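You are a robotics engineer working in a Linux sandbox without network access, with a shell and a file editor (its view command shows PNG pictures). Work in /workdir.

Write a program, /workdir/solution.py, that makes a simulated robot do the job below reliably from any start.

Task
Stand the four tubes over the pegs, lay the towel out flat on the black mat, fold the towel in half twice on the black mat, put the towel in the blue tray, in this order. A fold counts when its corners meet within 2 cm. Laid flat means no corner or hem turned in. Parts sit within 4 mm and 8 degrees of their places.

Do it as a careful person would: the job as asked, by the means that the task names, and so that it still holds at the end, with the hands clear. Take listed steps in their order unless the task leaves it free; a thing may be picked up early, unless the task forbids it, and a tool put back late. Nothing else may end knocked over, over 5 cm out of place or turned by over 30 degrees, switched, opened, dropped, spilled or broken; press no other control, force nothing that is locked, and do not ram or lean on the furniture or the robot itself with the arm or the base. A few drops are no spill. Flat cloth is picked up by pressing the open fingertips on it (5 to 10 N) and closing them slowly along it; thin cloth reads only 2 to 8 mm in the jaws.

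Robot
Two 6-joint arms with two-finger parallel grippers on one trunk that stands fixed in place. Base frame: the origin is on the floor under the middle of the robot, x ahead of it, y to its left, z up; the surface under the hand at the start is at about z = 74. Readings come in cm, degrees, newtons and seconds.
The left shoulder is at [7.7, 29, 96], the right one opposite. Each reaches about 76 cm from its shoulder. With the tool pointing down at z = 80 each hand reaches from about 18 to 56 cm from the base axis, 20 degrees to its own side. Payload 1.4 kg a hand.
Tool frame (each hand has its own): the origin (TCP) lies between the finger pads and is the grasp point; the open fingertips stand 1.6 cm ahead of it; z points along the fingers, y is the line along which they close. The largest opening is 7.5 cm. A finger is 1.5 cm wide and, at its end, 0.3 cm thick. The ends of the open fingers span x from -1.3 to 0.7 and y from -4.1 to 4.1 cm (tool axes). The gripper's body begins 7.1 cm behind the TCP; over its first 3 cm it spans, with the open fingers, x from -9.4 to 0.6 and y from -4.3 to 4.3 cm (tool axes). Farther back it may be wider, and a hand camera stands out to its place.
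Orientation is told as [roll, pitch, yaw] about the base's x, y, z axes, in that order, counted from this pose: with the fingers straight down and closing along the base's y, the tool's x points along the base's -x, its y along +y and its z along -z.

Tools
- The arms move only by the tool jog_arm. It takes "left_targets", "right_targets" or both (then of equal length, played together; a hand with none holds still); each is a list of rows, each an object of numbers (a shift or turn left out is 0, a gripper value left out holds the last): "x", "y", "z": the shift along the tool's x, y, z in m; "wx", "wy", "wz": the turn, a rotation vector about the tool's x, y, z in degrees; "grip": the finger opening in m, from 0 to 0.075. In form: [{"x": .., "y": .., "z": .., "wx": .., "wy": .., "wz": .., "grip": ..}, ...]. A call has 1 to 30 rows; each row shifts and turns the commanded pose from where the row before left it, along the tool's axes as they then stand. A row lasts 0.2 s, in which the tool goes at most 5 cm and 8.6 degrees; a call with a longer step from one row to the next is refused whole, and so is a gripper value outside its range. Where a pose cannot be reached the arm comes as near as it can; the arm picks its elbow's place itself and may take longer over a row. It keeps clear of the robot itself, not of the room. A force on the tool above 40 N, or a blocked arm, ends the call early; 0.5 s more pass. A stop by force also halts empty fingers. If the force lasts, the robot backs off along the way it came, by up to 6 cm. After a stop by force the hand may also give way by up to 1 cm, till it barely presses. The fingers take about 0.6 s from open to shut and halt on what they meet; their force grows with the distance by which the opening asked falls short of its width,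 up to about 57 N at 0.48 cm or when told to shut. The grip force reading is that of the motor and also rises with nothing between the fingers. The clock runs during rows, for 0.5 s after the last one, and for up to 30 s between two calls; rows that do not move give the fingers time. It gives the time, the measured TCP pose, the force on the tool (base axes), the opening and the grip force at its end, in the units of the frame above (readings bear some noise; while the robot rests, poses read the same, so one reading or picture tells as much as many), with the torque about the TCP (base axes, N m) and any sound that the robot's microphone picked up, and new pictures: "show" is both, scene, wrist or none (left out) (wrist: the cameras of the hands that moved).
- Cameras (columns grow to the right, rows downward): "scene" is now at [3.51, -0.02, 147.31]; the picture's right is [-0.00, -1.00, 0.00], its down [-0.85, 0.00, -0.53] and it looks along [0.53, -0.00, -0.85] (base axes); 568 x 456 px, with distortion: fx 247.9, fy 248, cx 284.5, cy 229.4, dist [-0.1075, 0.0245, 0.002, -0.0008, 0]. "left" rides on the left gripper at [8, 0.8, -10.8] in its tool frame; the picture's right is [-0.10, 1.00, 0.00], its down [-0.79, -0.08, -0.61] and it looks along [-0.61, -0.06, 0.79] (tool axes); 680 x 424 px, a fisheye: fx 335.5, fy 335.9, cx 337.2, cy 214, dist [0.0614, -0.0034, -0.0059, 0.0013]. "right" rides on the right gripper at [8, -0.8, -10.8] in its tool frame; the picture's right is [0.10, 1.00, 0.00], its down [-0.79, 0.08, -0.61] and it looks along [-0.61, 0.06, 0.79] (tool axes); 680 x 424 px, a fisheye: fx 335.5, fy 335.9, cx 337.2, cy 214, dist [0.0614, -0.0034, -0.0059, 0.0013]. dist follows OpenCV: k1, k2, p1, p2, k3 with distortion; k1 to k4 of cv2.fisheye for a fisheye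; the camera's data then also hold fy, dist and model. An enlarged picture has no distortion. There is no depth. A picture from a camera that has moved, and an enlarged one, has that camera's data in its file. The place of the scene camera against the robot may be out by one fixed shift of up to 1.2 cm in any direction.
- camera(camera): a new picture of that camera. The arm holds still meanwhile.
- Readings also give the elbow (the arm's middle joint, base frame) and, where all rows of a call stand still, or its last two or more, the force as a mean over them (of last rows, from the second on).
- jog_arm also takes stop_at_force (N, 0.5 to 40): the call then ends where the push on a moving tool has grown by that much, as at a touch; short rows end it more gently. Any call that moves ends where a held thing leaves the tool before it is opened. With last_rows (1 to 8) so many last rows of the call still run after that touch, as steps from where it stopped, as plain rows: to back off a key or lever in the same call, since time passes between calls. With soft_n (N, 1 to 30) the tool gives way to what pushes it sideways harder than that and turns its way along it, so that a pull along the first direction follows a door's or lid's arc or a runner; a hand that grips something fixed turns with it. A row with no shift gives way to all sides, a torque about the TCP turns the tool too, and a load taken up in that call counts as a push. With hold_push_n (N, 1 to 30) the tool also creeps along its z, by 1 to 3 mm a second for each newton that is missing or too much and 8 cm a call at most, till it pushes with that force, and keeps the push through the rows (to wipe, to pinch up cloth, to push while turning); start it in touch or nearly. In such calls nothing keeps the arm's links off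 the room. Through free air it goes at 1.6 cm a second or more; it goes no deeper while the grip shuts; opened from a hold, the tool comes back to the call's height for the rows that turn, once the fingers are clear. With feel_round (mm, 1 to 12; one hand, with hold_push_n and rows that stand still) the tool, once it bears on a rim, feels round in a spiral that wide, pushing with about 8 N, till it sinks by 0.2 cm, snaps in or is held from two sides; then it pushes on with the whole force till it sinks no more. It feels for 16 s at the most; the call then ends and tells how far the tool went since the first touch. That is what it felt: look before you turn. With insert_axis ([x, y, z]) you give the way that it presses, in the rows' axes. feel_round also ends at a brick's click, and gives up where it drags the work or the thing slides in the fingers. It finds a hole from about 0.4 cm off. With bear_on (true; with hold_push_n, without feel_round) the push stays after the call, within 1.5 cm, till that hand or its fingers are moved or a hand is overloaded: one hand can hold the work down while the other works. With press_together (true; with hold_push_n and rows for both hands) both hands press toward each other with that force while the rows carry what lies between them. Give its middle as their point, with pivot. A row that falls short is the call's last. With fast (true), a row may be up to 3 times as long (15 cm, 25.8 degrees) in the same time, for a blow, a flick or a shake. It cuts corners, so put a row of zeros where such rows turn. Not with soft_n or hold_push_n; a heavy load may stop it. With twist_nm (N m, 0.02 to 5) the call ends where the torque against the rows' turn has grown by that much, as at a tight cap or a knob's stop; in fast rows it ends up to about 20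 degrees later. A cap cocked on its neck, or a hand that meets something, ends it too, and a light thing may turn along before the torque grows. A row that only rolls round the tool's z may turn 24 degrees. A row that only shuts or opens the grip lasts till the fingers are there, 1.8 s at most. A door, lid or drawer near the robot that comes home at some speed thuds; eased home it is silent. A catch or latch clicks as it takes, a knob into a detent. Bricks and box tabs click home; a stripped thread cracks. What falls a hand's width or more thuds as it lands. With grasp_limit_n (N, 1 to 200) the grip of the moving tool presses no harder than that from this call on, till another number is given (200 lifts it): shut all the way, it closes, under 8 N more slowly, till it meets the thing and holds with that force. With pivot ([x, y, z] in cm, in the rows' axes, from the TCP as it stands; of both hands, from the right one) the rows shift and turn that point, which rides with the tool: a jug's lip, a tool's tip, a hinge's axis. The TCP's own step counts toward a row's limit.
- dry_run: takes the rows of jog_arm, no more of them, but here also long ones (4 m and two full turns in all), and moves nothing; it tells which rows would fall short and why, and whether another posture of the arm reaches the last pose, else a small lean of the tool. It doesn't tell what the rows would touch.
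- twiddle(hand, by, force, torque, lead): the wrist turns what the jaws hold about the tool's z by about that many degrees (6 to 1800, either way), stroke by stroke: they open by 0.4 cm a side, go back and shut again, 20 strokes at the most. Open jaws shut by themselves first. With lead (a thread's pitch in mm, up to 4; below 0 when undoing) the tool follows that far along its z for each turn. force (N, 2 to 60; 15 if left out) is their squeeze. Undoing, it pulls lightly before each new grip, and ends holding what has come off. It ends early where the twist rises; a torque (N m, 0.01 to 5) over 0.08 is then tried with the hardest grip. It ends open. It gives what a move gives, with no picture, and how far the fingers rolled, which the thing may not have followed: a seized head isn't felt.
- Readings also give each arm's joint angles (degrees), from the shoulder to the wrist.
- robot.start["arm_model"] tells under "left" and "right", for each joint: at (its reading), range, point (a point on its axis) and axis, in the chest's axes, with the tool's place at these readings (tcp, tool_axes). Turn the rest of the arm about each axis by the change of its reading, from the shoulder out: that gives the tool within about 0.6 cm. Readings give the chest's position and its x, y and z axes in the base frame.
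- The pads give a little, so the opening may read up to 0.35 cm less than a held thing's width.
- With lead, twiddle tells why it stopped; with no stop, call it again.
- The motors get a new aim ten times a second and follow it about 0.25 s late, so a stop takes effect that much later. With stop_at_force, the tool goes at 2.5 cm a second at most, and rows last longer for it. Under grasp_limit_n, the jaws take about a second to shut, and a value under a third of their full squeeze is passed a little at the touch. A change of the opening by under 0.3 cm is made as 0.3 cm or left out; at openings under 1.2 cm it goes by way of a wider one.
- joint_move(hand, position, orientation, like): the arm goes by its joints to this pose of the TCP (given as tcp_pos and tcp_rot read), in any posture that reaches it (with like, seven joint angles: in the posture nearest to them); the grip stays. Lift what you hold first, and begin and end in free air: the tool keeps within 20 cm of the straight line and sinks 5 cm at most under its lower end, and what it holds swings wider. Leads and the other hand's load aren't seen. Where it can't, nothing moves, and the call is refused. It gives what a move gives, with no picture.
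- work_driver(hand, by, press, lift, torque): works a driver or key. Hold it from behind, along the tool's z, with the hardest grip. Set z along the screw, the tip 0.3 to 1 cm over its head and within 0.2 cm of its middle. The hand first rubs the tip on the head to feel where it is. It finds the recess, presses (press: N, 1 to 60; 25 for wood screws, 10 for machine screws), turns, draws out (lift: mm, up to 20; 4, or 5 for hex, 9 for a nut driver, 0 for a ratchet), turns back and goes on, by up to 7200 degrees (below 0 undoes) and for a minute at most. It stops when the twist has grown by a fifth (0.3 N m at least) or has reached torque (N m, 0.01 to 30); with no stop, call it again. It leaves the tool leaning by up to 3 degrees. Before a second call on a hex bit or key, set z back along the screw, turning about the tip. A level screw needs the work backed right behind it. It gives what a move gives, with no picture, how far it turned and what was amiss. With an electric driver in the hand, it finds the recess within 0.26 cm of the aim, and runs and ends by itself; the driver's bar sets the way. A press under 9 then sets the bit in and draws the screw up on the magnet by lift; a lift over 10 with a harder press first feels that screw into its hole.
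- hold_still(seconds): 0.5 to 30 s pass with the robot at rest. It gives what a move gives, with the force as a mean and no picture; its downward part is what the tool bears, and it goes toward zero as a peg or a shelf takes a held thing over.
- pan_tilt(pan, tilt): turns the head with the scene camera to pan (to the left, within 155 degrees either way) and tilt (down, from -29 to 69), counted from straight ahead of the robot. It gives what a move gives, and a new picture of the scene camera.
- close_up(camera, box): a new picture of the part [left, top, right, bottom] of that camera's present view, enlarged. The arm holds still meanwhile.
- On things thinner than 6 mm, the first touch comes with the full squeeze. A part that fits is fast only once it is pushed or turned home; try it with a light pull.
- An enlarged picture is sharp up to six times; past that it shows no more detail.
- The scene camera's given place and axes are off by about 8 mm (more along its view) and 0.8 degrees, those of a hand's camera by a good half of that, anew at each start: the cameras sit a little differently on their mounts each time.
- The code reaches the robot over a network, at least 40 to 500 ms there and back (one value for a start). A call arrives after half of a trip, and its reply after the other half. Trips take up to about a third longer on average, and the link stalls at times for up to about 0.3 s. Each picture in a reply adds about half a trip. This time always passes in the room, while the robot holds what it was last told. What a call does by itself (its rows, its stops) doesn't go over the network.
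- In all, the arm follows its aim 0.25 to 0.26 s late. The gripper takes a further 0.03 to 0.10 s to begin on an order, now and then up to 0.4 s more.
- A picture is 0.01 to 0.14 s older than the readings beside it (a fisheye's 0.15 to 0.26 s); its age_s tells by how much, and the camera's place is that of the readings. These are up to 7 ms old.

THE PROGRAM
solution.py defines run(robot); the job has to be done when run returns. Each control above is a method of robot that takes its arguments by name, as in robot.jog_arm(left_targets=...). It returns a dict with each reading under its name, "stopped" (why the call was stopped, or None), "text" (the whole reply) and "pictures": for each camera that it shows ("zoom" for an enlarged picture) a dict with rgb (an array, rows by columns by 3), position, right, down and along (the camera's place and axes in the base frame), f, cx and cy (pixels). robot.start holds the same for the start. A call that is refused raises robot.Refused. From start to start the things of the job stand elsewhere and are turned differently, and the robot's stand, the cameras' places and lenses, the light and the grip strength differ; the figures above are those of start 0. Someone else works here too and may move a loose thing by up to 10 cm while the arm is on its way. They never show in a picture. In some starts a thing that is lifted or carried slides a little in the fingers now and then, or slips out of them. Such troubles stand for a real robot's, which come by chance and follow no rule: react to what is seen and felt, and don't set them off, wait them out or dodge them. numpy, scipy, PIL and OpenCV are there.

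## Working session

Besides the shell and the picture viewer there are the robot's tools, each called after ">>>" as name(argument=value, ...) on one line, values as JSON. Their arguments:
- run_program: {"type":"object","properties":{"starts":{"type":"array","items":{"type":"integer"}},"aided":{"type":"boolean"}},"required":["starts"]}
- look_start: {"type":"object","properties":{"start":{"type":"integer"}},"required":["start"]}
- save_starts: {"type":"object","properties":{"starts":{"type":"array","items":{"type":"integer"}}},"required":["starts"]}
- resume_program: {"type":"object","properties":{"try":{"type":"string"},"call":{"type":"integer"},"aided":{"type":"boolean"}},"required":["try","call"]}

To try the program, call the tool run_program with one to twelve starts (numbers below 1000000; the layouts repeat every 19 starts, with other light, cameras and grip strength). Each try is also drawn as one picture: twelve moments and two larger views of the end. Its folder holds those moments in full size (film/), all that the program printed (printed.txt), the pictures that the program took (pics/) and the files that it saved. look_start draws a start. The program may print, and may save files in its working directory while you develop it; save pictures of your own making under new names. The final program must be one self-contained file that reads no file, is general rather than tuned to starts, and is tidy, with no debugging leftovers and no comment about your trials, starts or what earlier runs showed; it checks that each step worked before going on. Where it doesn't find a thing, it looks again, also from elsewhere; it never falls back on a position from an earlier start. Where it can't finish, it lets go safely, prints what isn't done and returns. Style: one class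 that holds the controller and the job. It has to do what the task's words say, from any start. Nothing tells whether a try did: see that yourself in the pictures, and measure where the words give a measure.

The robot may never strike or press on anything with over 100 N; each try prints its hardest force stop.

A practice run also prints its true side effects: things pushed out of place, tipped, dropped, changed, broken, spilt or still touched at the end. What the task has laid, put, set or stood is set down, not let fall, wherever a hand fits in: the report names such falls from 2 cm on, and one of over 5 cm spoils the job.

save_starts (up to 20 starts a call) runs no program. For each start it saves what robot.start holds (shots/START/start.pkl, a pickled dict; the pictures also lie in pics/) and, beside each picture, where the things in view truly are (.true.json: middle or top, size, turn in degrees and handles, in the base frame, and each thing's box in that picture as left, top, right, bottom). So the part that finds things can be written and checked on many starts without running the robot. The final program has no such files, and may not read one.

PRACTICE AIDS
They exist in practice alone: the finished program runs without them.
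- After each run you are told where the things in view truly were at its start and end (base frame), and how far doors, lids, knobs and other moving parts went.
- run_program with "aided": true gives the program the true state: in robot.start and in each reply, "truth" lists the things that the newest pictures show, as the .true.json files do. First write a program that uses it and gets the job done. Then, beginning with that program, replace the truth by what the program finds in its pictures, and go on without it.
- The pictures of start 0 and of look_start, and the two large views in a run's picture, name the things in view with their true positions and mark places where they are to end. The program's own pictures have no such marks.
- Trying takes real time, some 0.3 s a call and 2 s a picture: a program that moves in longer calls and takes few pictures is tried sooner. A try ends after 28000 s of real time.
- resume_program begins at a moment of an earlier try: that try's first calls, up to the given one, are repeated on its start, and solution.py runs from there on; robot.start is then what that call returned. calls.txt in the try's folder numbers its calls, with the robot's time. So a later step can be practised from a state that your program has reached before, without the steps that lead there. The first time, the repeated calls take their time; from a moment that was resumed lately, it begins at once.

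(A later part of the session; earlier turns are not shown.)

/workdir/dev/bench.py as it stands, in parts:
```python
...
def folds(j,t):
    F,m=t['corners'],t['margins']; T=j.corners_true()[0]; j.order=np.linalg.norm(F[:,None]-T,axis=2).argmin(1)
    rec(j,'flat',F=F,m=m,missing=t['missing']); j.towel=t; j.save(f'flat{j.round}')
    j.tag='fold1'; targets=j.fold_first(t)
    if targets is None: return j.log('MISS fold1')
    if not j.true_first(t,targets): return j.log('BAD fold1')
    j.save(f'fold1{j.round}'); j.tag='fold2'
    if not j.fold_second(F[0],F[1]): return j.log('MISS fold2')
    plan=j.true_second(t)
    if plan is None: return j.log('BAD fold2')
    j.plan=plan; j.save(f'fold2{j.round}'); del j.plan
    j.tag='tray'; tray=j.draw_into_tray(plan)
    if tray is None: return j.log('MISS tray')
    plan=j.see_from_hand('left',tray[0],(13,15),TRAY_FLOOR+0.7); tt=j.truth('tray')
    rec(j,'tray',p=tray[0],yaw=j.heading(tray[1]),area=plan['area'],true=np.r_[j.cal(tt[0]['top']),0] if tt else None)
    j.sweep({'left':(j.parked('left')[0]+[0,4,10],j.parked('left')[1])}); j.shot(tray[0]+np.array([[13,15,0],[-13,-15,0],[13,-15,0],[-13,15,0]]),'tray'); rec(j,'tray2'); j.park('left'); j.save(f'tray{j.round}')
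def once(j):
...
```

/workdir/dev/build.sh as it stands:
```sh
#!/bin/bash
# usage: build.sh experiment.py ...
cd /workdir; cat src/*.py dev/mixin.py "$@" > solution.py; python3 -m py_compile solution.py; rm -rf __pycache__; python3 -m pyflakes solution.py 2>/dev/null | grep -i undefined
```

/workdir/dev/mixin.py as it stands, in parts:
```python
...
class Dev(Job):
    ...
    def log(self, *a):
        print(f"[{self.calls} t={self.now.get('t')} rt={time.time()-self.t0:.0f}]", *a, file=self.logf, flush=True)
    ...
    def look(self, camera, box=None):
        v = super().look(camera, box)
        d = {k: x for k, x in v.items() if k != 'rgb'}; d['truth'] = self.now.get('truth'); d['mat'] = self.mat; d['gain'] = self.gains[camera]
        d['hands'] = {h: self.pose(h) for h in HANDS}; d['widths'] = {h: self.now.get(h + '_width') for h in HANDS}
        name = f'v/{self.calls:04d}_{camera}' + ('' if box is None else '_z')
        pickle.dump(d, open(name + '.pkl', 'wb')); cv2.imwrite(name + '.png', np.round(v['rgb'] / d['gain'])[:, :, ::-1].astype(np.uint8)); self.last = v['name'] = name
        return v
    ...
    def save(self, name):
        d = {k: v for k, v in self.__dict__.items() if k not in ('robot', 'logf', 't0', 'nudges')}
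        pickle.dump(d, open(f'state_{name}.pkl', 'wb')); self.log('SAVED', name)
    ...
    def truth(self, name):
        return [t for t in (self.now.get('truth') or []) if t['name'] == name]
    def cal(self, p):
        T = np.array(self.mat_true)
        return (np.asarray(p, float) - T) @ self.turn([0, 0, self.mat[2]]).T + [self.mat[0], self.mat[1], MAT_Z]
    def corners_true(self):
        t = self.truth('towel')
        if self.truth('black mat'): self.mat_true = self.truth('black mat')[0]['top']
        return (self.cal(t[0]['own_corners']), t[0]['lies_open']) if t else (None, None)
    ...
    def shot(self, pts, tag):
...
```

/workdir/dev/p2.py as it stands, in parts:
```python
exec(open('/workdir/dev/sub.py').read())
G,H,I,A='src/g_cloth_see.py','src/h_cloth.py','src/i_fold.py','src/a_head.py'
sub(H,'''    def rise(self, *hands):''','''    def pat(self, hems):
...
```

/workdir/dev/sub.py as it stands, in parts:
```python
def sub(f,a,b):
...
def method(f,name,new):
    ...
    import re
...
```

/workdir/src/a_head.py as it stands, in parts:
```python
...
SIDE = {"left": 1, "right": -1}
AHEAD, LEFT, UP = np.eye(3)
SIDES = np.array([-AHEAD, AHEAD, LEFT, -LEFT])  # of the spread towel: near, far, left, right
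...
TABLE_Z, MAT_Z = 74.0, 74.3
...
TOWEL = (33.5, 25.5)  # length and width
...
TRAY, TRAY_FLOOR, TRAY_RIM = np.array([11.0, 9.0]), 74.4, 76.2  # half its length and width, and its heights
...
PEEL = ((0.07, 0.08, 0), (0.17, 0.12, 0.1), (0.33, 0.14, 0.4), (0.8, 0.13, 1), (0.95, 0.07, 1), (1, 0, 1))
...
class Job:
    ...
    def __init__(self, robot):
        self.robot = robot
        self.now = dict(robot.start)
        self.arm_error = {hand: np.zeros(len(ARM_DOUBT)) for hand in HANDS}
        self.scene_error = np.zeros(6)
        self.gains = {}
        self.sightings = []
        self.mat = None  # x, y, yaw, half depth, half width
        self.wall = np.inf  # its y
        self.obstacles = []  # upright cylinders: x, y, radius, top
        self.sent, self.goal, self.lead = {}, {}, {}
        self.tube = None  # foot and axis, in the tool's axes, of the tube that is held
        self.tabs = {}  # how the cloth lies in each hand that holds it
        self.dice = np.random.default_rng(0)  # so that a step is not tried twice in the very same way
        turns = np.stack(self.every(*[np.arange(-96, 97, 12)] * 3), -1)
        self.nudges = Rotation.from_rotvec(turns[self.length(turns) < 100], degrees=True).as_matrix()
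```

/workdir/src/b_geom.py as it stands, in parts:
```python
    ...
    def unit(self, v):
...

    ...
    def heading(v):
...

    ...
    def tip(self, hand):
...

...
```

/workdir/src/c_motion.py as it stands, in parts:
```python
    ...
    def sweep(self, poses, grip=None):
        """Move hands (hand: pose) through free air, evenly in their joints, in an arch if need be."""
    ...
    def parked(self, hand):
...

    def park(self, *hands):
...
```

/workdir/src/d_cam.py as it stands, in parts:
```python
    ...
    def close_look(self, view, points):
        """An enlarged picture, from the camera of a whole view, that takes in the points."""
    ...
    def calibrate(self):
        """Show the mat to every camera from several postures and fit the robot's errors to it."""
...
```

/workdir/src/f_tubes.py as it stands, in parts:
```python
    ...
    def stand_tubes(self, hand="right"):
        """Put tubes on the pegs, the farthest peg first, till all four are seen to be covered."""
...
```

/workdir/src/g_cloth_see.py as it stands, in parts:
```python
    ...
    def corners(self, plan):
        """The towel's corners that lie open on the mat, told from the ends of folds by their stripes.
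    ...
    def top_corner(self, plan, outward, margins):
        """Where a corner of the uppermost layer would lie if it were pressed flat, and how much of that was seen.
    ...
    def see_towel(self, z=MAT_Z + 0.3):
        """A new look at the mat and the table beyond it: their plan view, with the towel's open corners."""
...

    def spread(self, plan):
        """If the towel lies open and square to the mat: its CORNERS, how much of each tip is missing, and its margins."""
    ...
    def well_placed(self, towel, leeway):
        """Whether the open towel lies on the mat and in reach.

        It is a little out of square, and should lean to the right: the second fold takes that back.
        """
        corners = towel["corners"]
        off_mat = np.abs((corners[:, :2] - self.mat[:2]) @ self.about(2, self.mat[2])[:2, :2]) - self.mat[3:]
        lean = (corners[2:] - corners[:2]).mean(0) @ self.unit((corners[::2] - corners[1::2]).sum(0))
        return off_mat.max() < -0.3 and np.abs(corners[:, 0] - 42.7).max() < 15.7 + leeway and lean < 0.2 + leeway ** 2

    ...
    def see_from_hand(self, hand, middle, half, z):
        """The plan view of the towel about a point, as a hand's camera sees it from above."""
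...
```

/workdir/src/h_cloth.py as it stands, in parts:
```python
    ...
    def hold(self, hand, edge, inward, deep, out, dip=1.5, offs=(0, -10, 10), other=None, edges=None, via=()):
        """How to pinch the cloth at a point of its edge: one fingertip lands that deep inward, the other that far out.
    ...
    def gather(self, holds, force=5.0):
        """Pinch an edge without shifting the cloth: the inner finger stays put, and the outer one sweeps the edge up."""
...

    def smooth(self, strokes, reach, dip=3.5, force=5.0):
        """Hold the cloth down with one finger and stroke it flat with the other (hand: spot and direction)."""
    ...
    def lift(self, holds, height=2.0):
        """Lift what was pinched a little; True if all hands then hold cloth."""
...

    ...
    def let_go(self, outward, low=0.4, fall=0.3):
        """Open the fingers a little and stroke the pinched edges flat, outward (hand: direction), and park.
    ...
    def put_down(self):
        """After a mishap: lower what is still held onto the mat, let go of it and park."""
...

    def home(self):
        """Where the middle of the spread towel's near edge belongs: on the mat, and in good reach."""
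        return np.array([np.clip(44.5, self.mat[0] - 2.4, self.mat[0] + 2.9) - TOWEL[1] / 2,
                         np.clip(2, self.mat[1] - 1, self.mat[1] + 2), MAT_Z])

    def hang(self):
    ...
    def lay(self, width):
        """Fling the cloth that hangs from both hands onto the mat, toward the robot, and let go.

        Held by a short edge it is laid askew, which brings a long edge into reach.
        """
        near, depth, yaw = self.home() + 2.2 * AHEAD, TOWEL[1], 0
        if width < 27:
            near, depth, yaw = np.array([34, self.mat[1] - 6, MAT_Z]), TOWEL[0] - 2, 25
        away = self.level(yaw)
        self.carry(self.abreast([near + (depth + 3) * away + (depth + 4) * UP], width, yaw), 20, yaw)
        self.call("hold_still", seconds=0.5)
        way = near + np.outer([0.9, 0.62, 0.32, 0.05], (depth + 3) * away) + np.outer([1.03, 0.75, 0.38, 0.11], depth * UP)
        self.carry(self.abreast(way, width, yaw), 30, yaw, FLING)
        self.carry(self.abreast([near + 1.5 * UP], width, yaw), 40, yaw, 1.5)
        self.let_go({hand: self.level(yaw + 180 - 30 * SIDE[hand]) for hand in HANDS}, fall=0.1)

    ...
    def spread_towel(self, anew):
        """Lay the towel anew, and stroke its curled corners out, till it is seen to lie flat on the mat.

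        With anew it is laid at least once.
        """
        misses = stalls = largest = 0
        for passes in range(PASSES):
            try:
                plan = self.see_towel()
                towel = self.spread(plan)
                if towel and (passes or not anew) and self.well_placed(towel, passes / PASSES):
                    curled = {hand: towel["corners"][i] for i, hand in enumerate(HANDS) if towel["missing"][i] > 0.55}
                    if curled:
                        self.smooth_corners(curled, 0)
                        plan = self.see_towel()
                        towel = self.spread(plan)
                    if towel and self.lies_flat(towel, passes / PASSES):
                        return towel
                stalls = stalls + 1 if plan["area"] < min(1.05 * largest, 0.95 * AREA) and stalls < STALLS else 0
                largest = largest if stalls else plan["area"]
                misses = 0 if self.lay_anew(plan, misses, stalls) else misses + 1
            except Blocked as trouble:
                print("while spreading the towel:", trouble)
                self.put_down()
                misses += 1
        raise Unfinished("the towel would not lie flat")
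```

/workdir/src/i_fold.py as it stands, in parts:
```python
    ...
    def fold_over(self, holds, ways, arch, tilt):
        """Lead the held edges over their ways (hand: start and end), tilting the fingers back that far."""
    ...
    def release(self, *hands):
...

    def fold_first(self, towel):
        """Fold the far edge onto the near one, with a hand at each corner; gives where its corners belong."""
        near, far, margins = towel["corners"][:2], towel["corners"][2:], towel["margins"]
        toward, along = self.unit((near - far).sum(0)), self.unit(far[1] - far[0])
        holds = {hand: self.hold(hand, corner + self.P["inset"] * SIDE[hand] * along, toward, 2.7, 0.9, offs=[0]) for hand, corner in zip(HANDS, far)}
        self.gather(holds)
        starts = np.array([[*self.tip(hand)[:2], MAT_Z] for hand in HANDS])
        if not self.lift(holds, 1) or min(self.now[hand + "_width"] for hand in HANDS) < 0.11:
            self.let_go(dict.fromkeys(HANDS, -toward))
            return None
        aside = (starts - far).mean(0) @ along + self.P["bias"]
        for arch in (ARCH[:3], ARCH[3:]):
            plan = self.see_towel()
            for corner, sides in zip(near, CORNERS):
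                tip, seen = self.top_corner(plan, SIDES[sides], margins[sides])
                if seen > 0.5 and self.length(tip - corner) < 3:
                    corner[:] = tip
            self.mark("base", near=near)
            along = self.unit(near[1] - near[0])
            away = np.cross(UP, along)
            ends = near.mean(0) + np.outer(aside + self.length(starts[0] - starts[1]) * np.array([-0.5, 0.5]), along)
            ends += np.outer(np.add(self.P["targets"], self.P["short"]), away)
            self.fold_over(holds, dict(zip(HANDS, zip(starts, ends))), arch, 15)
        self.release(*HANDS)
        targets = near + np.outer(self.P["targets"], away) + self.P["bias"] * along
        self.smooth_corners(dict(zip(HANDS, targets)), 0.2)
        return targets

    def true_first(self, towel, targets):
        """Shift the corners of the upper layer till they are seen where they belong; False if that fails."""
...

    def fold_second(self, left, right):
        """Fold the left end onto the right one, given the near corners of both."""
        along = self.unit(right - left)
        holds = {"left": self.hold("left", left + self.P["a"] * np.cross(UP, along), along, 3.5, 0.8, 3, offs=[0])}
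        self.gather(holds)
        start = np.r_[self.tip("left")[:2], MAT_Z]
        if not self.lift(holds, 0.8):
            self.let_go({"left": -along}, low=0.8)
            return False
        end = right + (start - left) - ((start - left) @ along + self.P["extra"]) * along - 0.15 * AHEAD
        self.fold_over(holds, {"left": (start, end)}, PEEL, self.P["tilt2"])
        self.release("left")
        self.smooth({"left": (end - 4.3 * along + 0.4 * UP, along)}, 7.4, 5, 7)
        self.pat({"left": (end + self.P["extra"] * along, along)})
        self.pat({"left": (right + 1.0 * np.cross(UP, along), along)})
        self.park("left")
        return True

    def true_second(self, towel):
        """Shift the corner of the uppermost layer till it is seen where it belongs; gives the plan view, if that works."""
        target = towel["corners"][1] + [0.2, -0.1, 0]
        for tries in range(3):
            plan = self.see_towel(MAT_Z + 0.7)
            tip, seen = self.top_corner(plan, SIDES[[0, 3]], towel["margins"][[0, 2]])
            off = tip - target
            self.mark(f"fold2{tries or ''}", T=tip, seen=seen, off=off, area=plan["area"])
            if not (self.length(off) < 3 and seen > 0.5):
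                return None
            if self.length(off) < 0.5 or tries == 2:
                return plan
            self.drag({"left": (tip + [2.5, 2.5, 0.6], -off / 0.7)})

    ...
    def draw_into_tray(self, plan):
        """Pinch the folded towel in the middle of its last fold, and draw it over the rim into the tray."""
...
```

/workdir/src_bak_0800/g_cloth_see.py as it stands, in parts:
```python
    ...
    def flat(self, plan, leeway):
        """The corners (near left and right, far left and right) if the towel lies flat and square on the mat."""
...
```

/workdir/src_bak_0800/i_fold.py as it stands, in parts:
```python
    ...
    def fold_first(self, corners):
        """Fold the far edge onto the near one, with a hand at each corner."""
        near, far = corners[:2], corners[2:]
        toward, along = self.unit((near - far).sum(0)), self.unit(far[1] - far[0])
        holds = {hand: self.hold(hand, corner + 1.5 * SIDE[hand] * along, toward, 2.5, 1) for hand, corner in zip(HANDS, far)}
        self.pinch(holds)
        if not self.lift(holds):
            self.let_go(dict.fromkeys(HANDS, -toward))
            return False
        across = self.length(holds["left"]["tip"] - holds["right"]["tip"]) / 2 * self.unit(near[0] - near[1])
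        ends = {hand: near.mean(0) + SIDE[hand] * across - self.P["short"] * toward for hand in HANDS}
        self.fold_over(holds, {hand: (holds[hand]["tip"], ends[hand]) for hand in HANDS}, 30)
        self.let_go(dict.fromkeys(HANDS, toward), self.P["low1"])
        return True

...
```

```bash
cd /workdir; cat src/e_tubes_see.py src/f_tubes.py; cat dev/sub.py; cat dev/off.py
```

```text
    # ------------------------------------------------------------ seeing the tubes

    def hull(self, view, profile, foot, axis=UP):
        """Pixels on the rings (height, radius) of a round thing."""
        ring = self.level(np.arange(0, 360, 10)) @ Rotation.align_vectors([axis], [UP])[0].as_matrix().T
        return self.project(view, (foot + profile[:, :1, None] * axis + profile[:, 1:, None] * ring).reshape(-1, 3))

    def amber(self, view):
        """How much more amber than blue each pixel is."""
        _, over_red, over_blue = self.tints(view["rgb"])
        return over_blue - over_red

    def fit_round(self, view, shade, profile, foot, axis, doubt):
        """Fit a round thing to the edges at which a shade falls off: its foot, its axis and how much of it was seen.

        doubt tells how far off its position and its two tilts may be.
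        """
        square = Rotation.align_vectors([axis], [UP])[0].as_matrix()

        def placed(x):
            return foot + x[:3], square @ self.turn([*x[3:], 0]) @ UP

        per_cm, x = view["f"] / self.length(foot - view["place"][0]), np.zeros(5)
        colours = np.sqrt(np.moveaxis(cv2.GaussianBlur(view["rgb"], (0, 0), 1), -1, 0) / GREY)
        for reach in (1.2, 0.6, 0.3, 0.15, 0.1):
            pixels = self.hull(view, profile, *placed(x))
            order = cv2.convexHull(pixels.astype(np.float32), returnPoints=False).ravel()
            sides = np.diff(pixels[np.r_[order, order[0]]], axis=0)
            way = np.r_[0, np.cumsum(self.length(sides))]
            side, part = np.divmod(np.interp(np.arange(100) / 100 * way[-1], way, np.arange(len(way))), 1)
            side = side.astype(int)
            out = self.unit(sides[side]) @ [[0, -1], [1, 0]]

            def rim(x):
                corners = self.hull(view, profile, *placed(x))[order]
                return corners[side] + part[:, None] * (np.roll(corners, -1, 0) - corners)[side]

            steps = np.arange(-reach, reach, 0.02) * per_cm
            lines = rim(x)[:, None] + steps[:, None] * out[:, None]
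            values = [ndimage.map_coordinates(image, lines.T[::-1], order=1, cval=np.nan).T for image in (shade, *colours)]
            fall, *changes = np.nan_to_num(-ndimage.gaussian_filter1d(values, 1.5, order=1, mode="nearest"))
            if reach < 0.5:
                fall = np.linalg.norm(changes, axis=0) * np.linspace(0.7, 1.3, len(steps))
            edges, seen = lines[np.arange(100), fall.argmax(1)], fall.max(1) > min(0.025, 0.6 * np.median(fall.max(1)))

            def misses(x):
                miss = ((rim(x) - edges) * out).sum(1)[seen] / per_cm / (reach / 4)
                return np.r_[0.25 * miss / (1 + miss ** 2) ** 0.35, x / doubt]

            x = least_squares(misses, x, method="lm", ftol=1e-4).x
        return *placed(x), np.mean(seen & (np.abs(((rim(x) - edges) * out).sum(1)) < 0.04 * per_cm))

    def fit_tube(self, view, foot, axis=UP, doubt=(1, 1, 0.01, 0.01, 0.01)):
        """Foot, axis and share seen of a tube that is near the given place, or None if there is none."""
        amber = self.amber(view)
        foot, axis, seen = self.fit_round(view, np.clip(amber, 0, 1.3), TUBE, foot, axis, doubt)
        return (foot, axis, seen) if self.share(view, amber > 0.6, foot + np.outer(range(1, 7), axis)) > 0.3 else None

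    def fit_peg(self, view, foot, doubt=(1, 1, 0.01, 0.01, 0.01), reach=0.0):
        """The foot of a free peg that is near the given place, sought that far around; None if there is none."""
        blue = -self.amber(view)
        shifts = np.stack(self.every(*[np.arange(-reach, reach + 0.1, 0.2)] * 2, [0]), -1)
        body = (np.linspace(0.2, 3.3, 6)[:, None, None] * UP + 0.6 * self.level(np.arange(0, 360, 60))).reshape(-1, 3)
        foot = foot + shifts[np.argmax(self.share(view, blue > 0.5, foot + shifts[:, None] + body) - 0.03 * self.length(shifts))]
        foot = self.fit_round(view, np.clip(blue, -0.2, 1), PEG, foot, UP, doubt)[0]
        return foot if self.share(view, blue > 0.5, foot + np.outer([1.3, 2, 2.6, 3.2], UP)) > 0.45 else None

    def find_pegs(self, view):
        """The feet of the four pegs, told from the drainer's white base; none if that is not seen."""
        light, over_red, over_blue = self.tints(view["rgb"])
        table, around = self.table_top(view)
        white = (light > 1.3 * np.median(light[table])) & (np.abs(over_red) < 0.1) & (np.abs(over_blue) < 0.17)
        base = self.largest(ndimage.binary_opening(white & around, iterations=2))
        if not base.any():
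            return []
        points = self.at_height(view, np.argwhere(base)[:, ::-1], BASE_Z - 0.4)[:, :2].astype(np.float32)
        middle, size, yaw = cv2.minAreaRect(points)
        if not 10 < min(size) <= max(size) < 14.5:
            return []
        return list([*middle, BASE_Z] + PEG_SPACING / np.sqrt(2) * self.level(yaw + np.arange(45, 360, 90)))

    def share(self, view, mask, points):
        """Which share of sets of points a mask covers."""
        pixels = np.moveaxis(self.project(view, points), -1, 0)[::-1]
        return ndimage.map_coordinates(mask.astype(np.float32), pixels, order=1).mean(-1)

    def see_tubes(self):
        """A new look at the bench: the free pegs, and the feet of the tubes that stand on the table."""
        x, y = self.every(np.arange(17, 82, 0.3), self.mat[1] - np.arange(8, 47, 0.3))
        grid = np.c_[x, y, np.full(len(x), TABLE_Z)]
        view = self.close_look(self.overview, np.r_[grid, grid + 8 * UP])
        amber, (_, over_red, over_blue) = self.amber(view), self.tints(view["rgb"])
        brown = ndimage.binary_closing((over_red < -0.22) & (amber > 0.7), iterations=2)
        glass = np.where(brown, 1, np.where(amber > 0.12, 0.45, -1))
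        inner = (np.arange(0.8, 6, 1)[:, None, None] * UP + 0.7 * self.level(np.arange(0, 360, 60))).reshape(-1, 3)
        spots, free, tubes, self.obstacles = self.find_pegs(view), [], [], []

        def explain(foot):
            foot = (self.fit_tube(view, foot) or [foot])[0]
            hull = cv2.convexHull(self.hull(view, TUBE + [0, 0.15], foot).astype(np.int32))
            cv2.fillConvexPoly(glass, hull, 0.4)
            self.obstacles.append((*foot[:2], TUBE[0, 1], foot[2] + TUBE[-1, 0]))
            return foot

        for spot in spots:
            foot = self.fit_peg(view, spot)
            if foot is not None:
                free.append(foot)
                self.obstacles.append((*foot[:2], PEG[0, 1], BASE_Z + PEG[-1, 0]))
            elif self.share(view, brown, spot + inner[6:]) > 0.5:
                explain(spot)
        covered = len(self.obstacles) - len(free)
        grid = grid[self.share(view, brown, grid[:, None] + 2 * UP) * self.share(view, self.table_top(view)[1], grid[:, None]) > 0]
        for _ in range(4 if len(grid) else 0):
            beyond = self.share(view, glass, grid[:, None] + np.outer([-2.8, 9.3], UP))
            score = self.share(view, glass, grid[:, None] + inner) - 0.05 * beyond
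            if score.max() > 0.56:
                tubes.append(explain(grid[score.argmax()]))
        return dict(covered=covered, pegs=free, tubes=tubes, view=view, glass=glass)

    # ---------------------------------------------------------- handling the tubes

    def tube_grip(self, hand, tube, peg):
        """How to hold a tube so that there is room both where it stands and at its peg.

        Gives a cost, how high the tube is gripped, and the tool's axes at both places.
        """
        height, lean, heading = np.meshgrid((3.8, 4.5, 5.2), range(-30, 61, 5), range(-120, 121, 10), indexing="ij")
        frames, costs = self.axes(heading, lean), []
        for foot in (tube, peg):
            bearing, low = self.bearing(hand, foot), foot + height[..., None] * UP
            room = np.minimum(self.room(hand, (low, frames)), self.room(hand, (low + 6 * UP + 0.5 * self.level(bearing), frames)))
            costs.append(0.1 * np.abs(heading - bearing) + 0.15 * np.abs(lean - 25) + 3 * height + 20 * np.maximum(ROOM - room, 0))
        total = costs[0].min(-1) + costs[1].min(-1)
        best = np.unravel_index(total.argmin(), total.shape)
        return total[best], height[best][0], *(frames[best][cost[best].argmin()] for cost in costs)

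    def wrist_look(self, hand, foot, height):
        """An enlarged picture, from the hand, of what stands that high on a point."""
        return self.close_look(self.look(hand), foot + np.stack(self.every((-2.5, 2.5), (-2.5, 2.5), (-0.5, height)), -1))

    def holds_tube(self, hand):
        return abs(self.now[hand + "_width"] - 2 * TUBE[0, 1]) < 0.5

    def held_tube(self, hand):
        """Foot and axis of the tube in the hand."""
        p, frame = self.pose(hand)
        return p + frame @ self.tube[0], frame @ self.tube[1]

    def note_tube(self, hand, foot, axis):
        p, frame = self.pose(hand)
        self.tube = (foot - p) @ frame, axis @ frame

    def review_tube(self, hand, view):
        """See how the tube sits in the fingers now: it may have slid or swung."""
        (p, frame), (foot, axis), fits = self.pose(hand), self.tube, []
        for slid, swung in ((0, 0), (1.2, 0), (2.4, 0), (-1.2, 0), (0, 13), (0, 26), (0, -13), (0, -26)):
            axes = frame @ self.about(1, swung)
            fit = self.fit_tube(view, p + axes @ (foot - slid * axis), axes @ axis, (0.3, 0.3, 1, 2, 2))
            if fit is not None:
                fits.append((fit[2] - 0.04 * bool(slid) - 0.08 * bool(swung), *fit[:2]))
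        if fits:
            self.note_tube(hand, *max(fits, key=lambda fit: fit[0])[1:])

    def upright(self, foot, frame):
        """The pose, near the given axes, that stands the held tube on a point."""
        frame = Rotation.align_vectors([UP], [frame @ self.tube[1]])[0].as_matrix() @ frame
        return foot - frame @ self.tube[0], frame

    def take_tube(self, hand, foot, height, frame):
        """Look at a tube from the hand and grip it; True if it is then held."""
        self.sweep({hand: (foot + 15 * UP, frame)}, grip=5)
        self.move(hand, (foot + 11 * UP, frame))
        fit = self.fit_tube(self.wrist_look(hand, foot, 7), foot, doubt=(0.5, 0.5, 0.5, 0.01, 0.01))
        if fit is None or fit[2] < 0.2:
            return False
        for above, step in ((9, 2), (height, 1.2)):
            self.move(hand, (fit[0] + above * UP, frame), step=step)
            self.settle(hand)
        self.grip({hand: 0})
        self.note_tube(hand, fit[0], UP)
        self.tube[0][1] = 0
        return self.holds_tube(hand)

    def carry_tube(self, hand, foot, frame):
        """Lift the held tube over all that stands on the table and bring it above a point."""
        top = max(obstacle[3] for obstacle in self.obstacles) + 3.5
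        self.move(hand, self.upright(np.r_[self.held_tube(hand)[0][:2], top], self.aim(hand)[1]), step=2)
        self.sweep({hand: self.upright(np.r_[foot[:2], top], frame)})
        self.call("hold_still", seconds=0.5)
        if not self.holds_tube(hand):
            raise Blocked("the tube slipped out of the fingers")
        self.review_tube(hand, self.wrist_look(hand, self.held_tube(hand)[0] - 2 * UP, 9))

    def seat_tube(self, hand, peg, frame):
        """Line the held tube up with a peg and lower it; True if the peg is then well inside it."""
        lean = np.degrees(np.arcsin(-frame[2, 0]))
        in_sight = np.interp(lean, (40, 58), (6, 4.8)) * UP + np.interp(lean, (-25, 20), (4, 0)) * np.cross(frame[:, 1], UP)
        circling = 0.4 * self.level(np.arange(16) * 45) + np.linspace(2.8, 1.3, 16)[:, None] * UP
        for _ in range(3):
            self.move(hand, self.upright(peg + in_sight, frame), step=1.2)
            self.settle(hand, within=0.3)
            view = self.wrist_look(hand, peg, 14)
            peg = self.fit_peg(view, peg, (1, 1, 0.4, 0.01, 0.01), 2)
            if peg is None:
                return False
            self.review_tube(hand, view)
            aim = peg - PEG_BIAS * self.unit(peg - view["place"][0])
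            self.move(hand, self.upright(aim + 4.5 * UP, frame), step=0.6)
            self.settle(hand, within=0.15)
            self.move(hand, *(self.upright(aim + shift, frame) for shift in (2.8 * UP, *circling, UP, -0.5 * UP)), step=0.6)
            self.review_tube(hand, self.wrist_look(hand, peg, 9))
            off = self.held_tube(hand)[0] - peg
            if off[2] < 2.2 and self.length(off[:2]) < 1.2:
                return True
            self.move(hand, self.upright(peg + 5 * UP, frame), step=1.2)
        return False

    def leave_tube(self, hand):
        """Open the fingers and take them up off the tube."""
        p, frame = self.aim(hand)
        self.grip({hand: 4.2})
        self.move(hand, (p + 7 * UP, frame), step=1.5)
        self.tube = None

    def move_tube(self, hand, tube, peg, height, taking, setting):
        """Stand a tube over a peg, or, failing that, back where it was."""
        try:
            if self.take_tube(hand, tube, height, taking):
                self.carry_tube(hand, peg, setting)
                if self.seat_tube(hand, peg, setting):
                    self.leave_tube(hand)
        except Blocked as trouble:
            print("with a tube:", trouble)
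        if self.holds_tube(hand):
            self.carry_tube(hand, tube, taking)
            self.move(hand, self.upright(tube + 2 * UP, taking), step=2)
            self.move(hand, self.upright(tube - 0.5 * UP, taking), step=0.7)
        if self.tube is not None:
            self.leave_tube(hand)

    def draw_drainer(self, hand, peg, tubes):
        """Draw the drainer a little toward the arm by its nearest peg, but not into a tube."""
        _, height, frame, _ = self.tube_grip(hand, peg - 2 * UP, peg - 2 * UP)
        p = peg + (height - 2) * UP
        way = np.clip(self.length(peg - tubes).min() - 6.5, 0, 3.5) * self.level(self.bearing(hand, peg))
        self.sweep({hand: (p + 9 * UP, frame)}, grip=4.2)
        self.move(hand, (p + 4 * UP, frame), (p, frame), step=1.2)
        self.grip({hand: 0})
        self.move(hand, (p - way, frame), step=0.5)
        self.leave_tube(hand)

    def stand_tubes(self, hand="right"):
        """Put tubes on the pegs, the farthest peg first, till all four are seen to be covered."""
        self.squeeze([hand], 40)
        drawn = False
        for _ in range(12):
            self.park(hand)
            bench = self.see_tubes()
            if bench["covered"] < 4 and not (bench["pegs"] and bench["tubes"]):
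                p, frame = self.parked(hand)
                self.sweep({hand: (p - 12 * LEFT, frame)})
                self.call("hold_still", seconds=0.5)
                bench = self.see_tubes()
            if bench["covered"] == 4:
                self.squeeze([hand], 200)
                return
            if not (bench["pegs"] and bench["tubes"]):
                continue
            pegs = sorted(bench["pegs"], key=lambda peg: self.length(peg - ARM_BASE[hand]))
            elbow = self.joints_for(hand, (pegs[-1] + 9 * UP, self.axes(self.bearing(hand, pegs[-1]), 55)))[2]
            if elbow < JOINT_LOW[2] + 6 and not drawn:
                self.draw_drainer(hand, pegs[0], bench["tubes"])
                drawn = True
                continue
            grips = [(*self.tube_grip(hand, tube, pegs[-1]), tube) for tube in bench["tubes"]]
            _, *grip, tube = min(grips, key=lambda grip: grip[0] - 0.05 * grip[-1][0])
            self.move_tube(hand, tube, pegs[-1], *grip)
        raise Unfinished("not all of the tubes stand over pegs")

def sub(f,a,b):
    s=open(f).read(); assert s.count(a)==1,(f,a,s.count(a)); open(f,'w').write(s.replace(a,b))
def method(f,name,new):
    s=open(f).read(); a=s.index(f'    def {name}(')
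    if s[:a].endswith('    @staticmethod\n'): a-=len('    @staticmethod\n')
    import re
    m=re.search(r'\n\n    (def |@|# ---)',s[a+20:]); b=len(s) if not m else a+20+m.start()+2
    open(f,'w').write(s[:a]+new.strip('\n')+('\n\n' if new.strip() else '')+s[b:])
import sys,glob,json,os,pickle; sys.path.insert(0,'/workdir/dev'); os.chdir('/workdir')
from mont import mont
exec(''.join(open(f).read() for f in sorted(glob.glob('src/*.py'))))
np.set_printoptions(precision=2, suppress=True, linewidth=200)
class R_: start={}
def job(run=None,name='cal'):
    j=Job(R_())
    if run: j.__dict__.update(pickle.load(open(f'runs/{run}/state_{name}.pkl','rb')))
    return j
def view(f):
    f=f[:-4] if f.endswith(('.png','.pkl')) else f
    v=pickle.load(open(f+'.pkl','rb')); v['rgb']=cv2.imread(f+'.png')[:,:,::-1].copy(); v['name']=f
    if 'gain' not in v:
        o=sorted(glob.glob(os.path.dirname(f)+'/*_'+v['camera']+'.png'))
        if o:
            w=pickle.load(open(o[0][:-4]+'.pkl','rb')); w['rgb']=cv2.imread(o[0])[:,:,::-1]; v['gain']=GREY/job().own_grey(w)
        else: v['gain']=GREY/np.median(v['rgb'][v['rgb'].max(-1)<110],0)
    v['rgb']=(v['rgb']*v['gain']).astype(np.float32); return v
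def truth(i):
    d={}
    for c in ['scene','left','right']:
        for o in json.load(open(f'/workdir/shots/{i%19}/pics/000_{c}.true.json'))['things']:
            o=dict(o);o.pop('box',None); d[json.dumps(o)]=o
    T={}
    for o in d.values(): T.setdefault(o['name'],[]).append(o)
    return T
def bgr(v): return np.clip(v['rgb'][:,:,::-1],0,255).astype(np.uint8).copy()
def draw_plan(plan,corners=(),true=None,text=''):
    im=bgr(plan)[::-1,::-1].copy(); H,W=im.shape[:2]; P=lambda p: ip((W-1-(p[1]-plan['grid'][0,0,1])/CELL,H-1-(p[0]-plan['grid'][0,0,0])/CELL))
    cv2.drawContours(im,cv2.findContours(plan['cloth'][::-1,::-1].astype(np.uint8),cv2.RETR_LIST,cv2.CHAIN_APPROX_NONE)[0],-1,(0,160,0),1)
    for p in ([] if true is None else true): cv2.circle(im,P(p),4,(255,0,0),1)
    for c in corners:
        cv2.line(im,P(c['tip']),P(c['tip']+5*c['edges'][0]),(0,255,255),2); cv2.line(im,P(c['tip']),P(c['tip']+2.5*c['edges'][1]),(255,255,0),2)
        cv2.putText(im,f"{c['doubt']:.1f}/{c['missing']:.1f}",tuple(np.add(P(c['tip']),(-30,-6)).tolist()),0,0.5,(255,0,255),1)
    cv2.putText(im,text,(3,14),0,0.5,(0,255,255),1); return im
def ip(p): return tuple(int(round(float(x))) for x in p)
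```

```bash
cd /workdir; cp -r src dev/src_132; cat > /tmp/ed.py <<'E'
import sys; sys.path.insert(0,'/workdir/dev')
from sub import *
H='src/h_cloth.py'; I='src/i_fold.py'; G='src/g_cloth_see.py'; A='src/a_head.py'
method(H,'home','''
    def home(self):
        """Where the middle of the spread towel belongs: on the mat, and in good reach."""
        return np.array([np.clip(43.5, self.mat[0] - 3.6, self.mat[0] + 3.5), np.clip(2, self.mat[1] - 1, self.mat[1] + 2), MAT_Z])
''')
sub(H,"near, depth, yaw = self.home() + 2.2 * AHEAD, TOWEL[1], 0","near, depth, yaw = self.home() + (2.2 - TOWEL[1] / 2 - self.drift) * AHEAD, TOWEL[1], 0")
sub(H,'''                towel = self.spread(plan)
                if towel and (passes or not anew)''','''                towel = self.spread(plan)
                if towel and passes and not misses:
                    self.drift = np.clip(self.drift + 0.5 * (towel["corners"][:, 0].mean() - self.home()[0]), -1.5, 1.5)
                if towel and (passes or not anew)''')
sub(A,'''        self.dice =''','''        self.drift = 0.0  # how much farther ahead than it was meant to the towel tends to land
        self.dice =''')
sub(G,"return off_mat.max() < -0.3 and np.abs(corners[:, 0] - 42.7).max() < 15.7 + leeway and lean < 0.2 + leeway ** 2",
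 "in_reach = 27 - leeway < corners[:, 0].min() and corners[:, 0].max() < 58.3 + leeway / 2\n        return off_mat.max() < -0.3 and in_reach and lean < 0.2 + leeway ** 2")
sub(I,'self.P["inset"] * SIDE','1.5 * SIDE')
method(I,'fold_second','''
    def fold_second(self, left, right):
        """Fold the left end onto the right one, given the near corners of both, and stroke it flat."""
        along = self.unit(right - left)
        away = np.cross(UP, along)
        holds = {"left": self.hold("left", left + 6.4 * away, along, 3.5, 0.8, 3, offs=[0])}
        self.gather(holds)
        start = np.r_[self.tip("left")[:2], MAT_Z]
        if not self.lift(holds, 0.8):
            self.let_go({"left": -along}, low=0.8)
            return False
        end = right + (start - left) @ away * away - self.P["extra"] * along - 0.15 * AHEAD
        self.fold_over(holds, {"left": (start, end)}, PEEL, 0)
        self.release("left")
        self.stage("release")
        self.smooth({"left": (right + 6.4 * away - 5.5 * along + 0.4 * UP, along)}, 7.4, 4, 7)
        self.stage("mid")
        out = self.unit(2 * along - away)
        self.smooth({"left": (right - 4.8 * out + 0.5 * UP, out)}, 6.0, 3.5, 5)
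        self.park("left")
        return True
''')
method(I,'true_second','')
E
python3 /tmp/ed.py
cat > dev/bench2.py <<'E'
import json
def layers(j):
    C=j.corners_true()[0]
    return None if C is None or not hasattr(j,'order') else C[j.order][[1,3,2,0]]
def R(x): return None if x is None else np.round(np.nan_to_num(x,nan=99),2).tolist()
def rec(j,tag,**kw):
    L=layers(j); j.log('REC',json.dumps(dict(tag=tag,round=j.round,P=j.P,pic=j.last,L=R(L),**{k:R(v) for k,v in kw.items()})))
Dev.mark=rec
def stage(j,tag):
    j.park('left'); c=j.towel['corners'][1]+[6,8,0]; j.close_look(j.overview,c+np.array([[10,12,0],[-10,-12,0],[10,-12,0],[-10,12,0]])); rec(j,tag)
Dev.stage=stage
class TimeUp(Exception): pass
_la=Dev.lay_anew
def lay_anew(j,*a):
    if j.now['t']>ABORT: raise TimeUp()
    j.log('DRIFT',round(float(j.drift),2)); return _la(j,*a)
Dev.lay_anew=lay_anew
def folds(j,t):
    F,m=t['corners'],t['margins']; T=j.corners_true()[0]; j.order=np.linalg.norm(F[:,None]-T,axis=2).argmin(1)
    rec(j,'flat',F=F,m=m,missing=t['missing']); j.towel=t; j.save(f'flat{j.round}')
    j.tag='fold1'; targets=j.fold_first(t)
    if targets is None: return j.log('MISS fold1')
    if not j.true_first(t,targets): return j.log('BAD fold1')
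    j.save(f'fold1{j.round}'); j.tag='fold2'
    if not j.fold_second(F[0],F[1]): return j.log('MISS fold2')
    stage(j,'corner')
    plan=j.see_towel(MAT_Z+0.7); tip,seen=j.top_corner(plan,SIDES[[0,3]],m[[0,2]]); rec(j,'fold2',T=tip,seen=seen,off=tip-F[1],area=plan['area'])
    if not 180<plan['area']<270: return j.log('BAD fold2')
    j.plan=plan; j.save(f'fold2{j.round}'); del j.plan
    j.tag='tray'; tray=j.draw_into_tray(plan)
    if tray is None: return j.log('MISS tray')
    plan=j.see_from_hand('left',tray[0],(13,15),TRAY_FLOOR+0.7); tt=j.truth('tray')
    rec(j,'tray',p=tray[0],yaw=j.heading(tray[1]),area=plan['area'],true=np.r_[j.cal(tt[0]['top']),0] if tt else None)
    j.sweep({'left':(j.parked('left')[0]+[0,4,10],j.parked('left')[1])}); j.shot(tray[0]+np.array([[13,15,0],[-13,-15,0],[13,-15,0],[-13,15,0]]),'tray'); rec(j,'tray2'); j.park('left'); j.save(f'tray{j.round}')
def bench(j):
    j.P=params(j.no); j.round=0; j.calibrate(); j.look('scene'); j.corners_true(); j.save('cal')
    j.stand_tubes(); j.save('tubes')
    while j.now['t']<UNTIL:
        j.P=params(j.no+j.round)
        try: j.tag='see'; folds(j,j.spread_towel(j.round>0))
        except Blocked: j.put_down()
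        except TimeUp: break
        j.round+=1
UNTIL=1080; ABORT=1380
def params(n): return dict(bias=(-0.3,0.1)[n%2],short=(2.1,2.9),targets=(-0.7,0.4),extra=3.4)
main=bench
E
dev/build.sh dev/bench2.py; python3 -c "
import re;print([n%19 for n in range(144,156)])"
```

```text
[11, 12, 13, 14, 15, 16, 17, 18, 0, 1, 2, 3]
```

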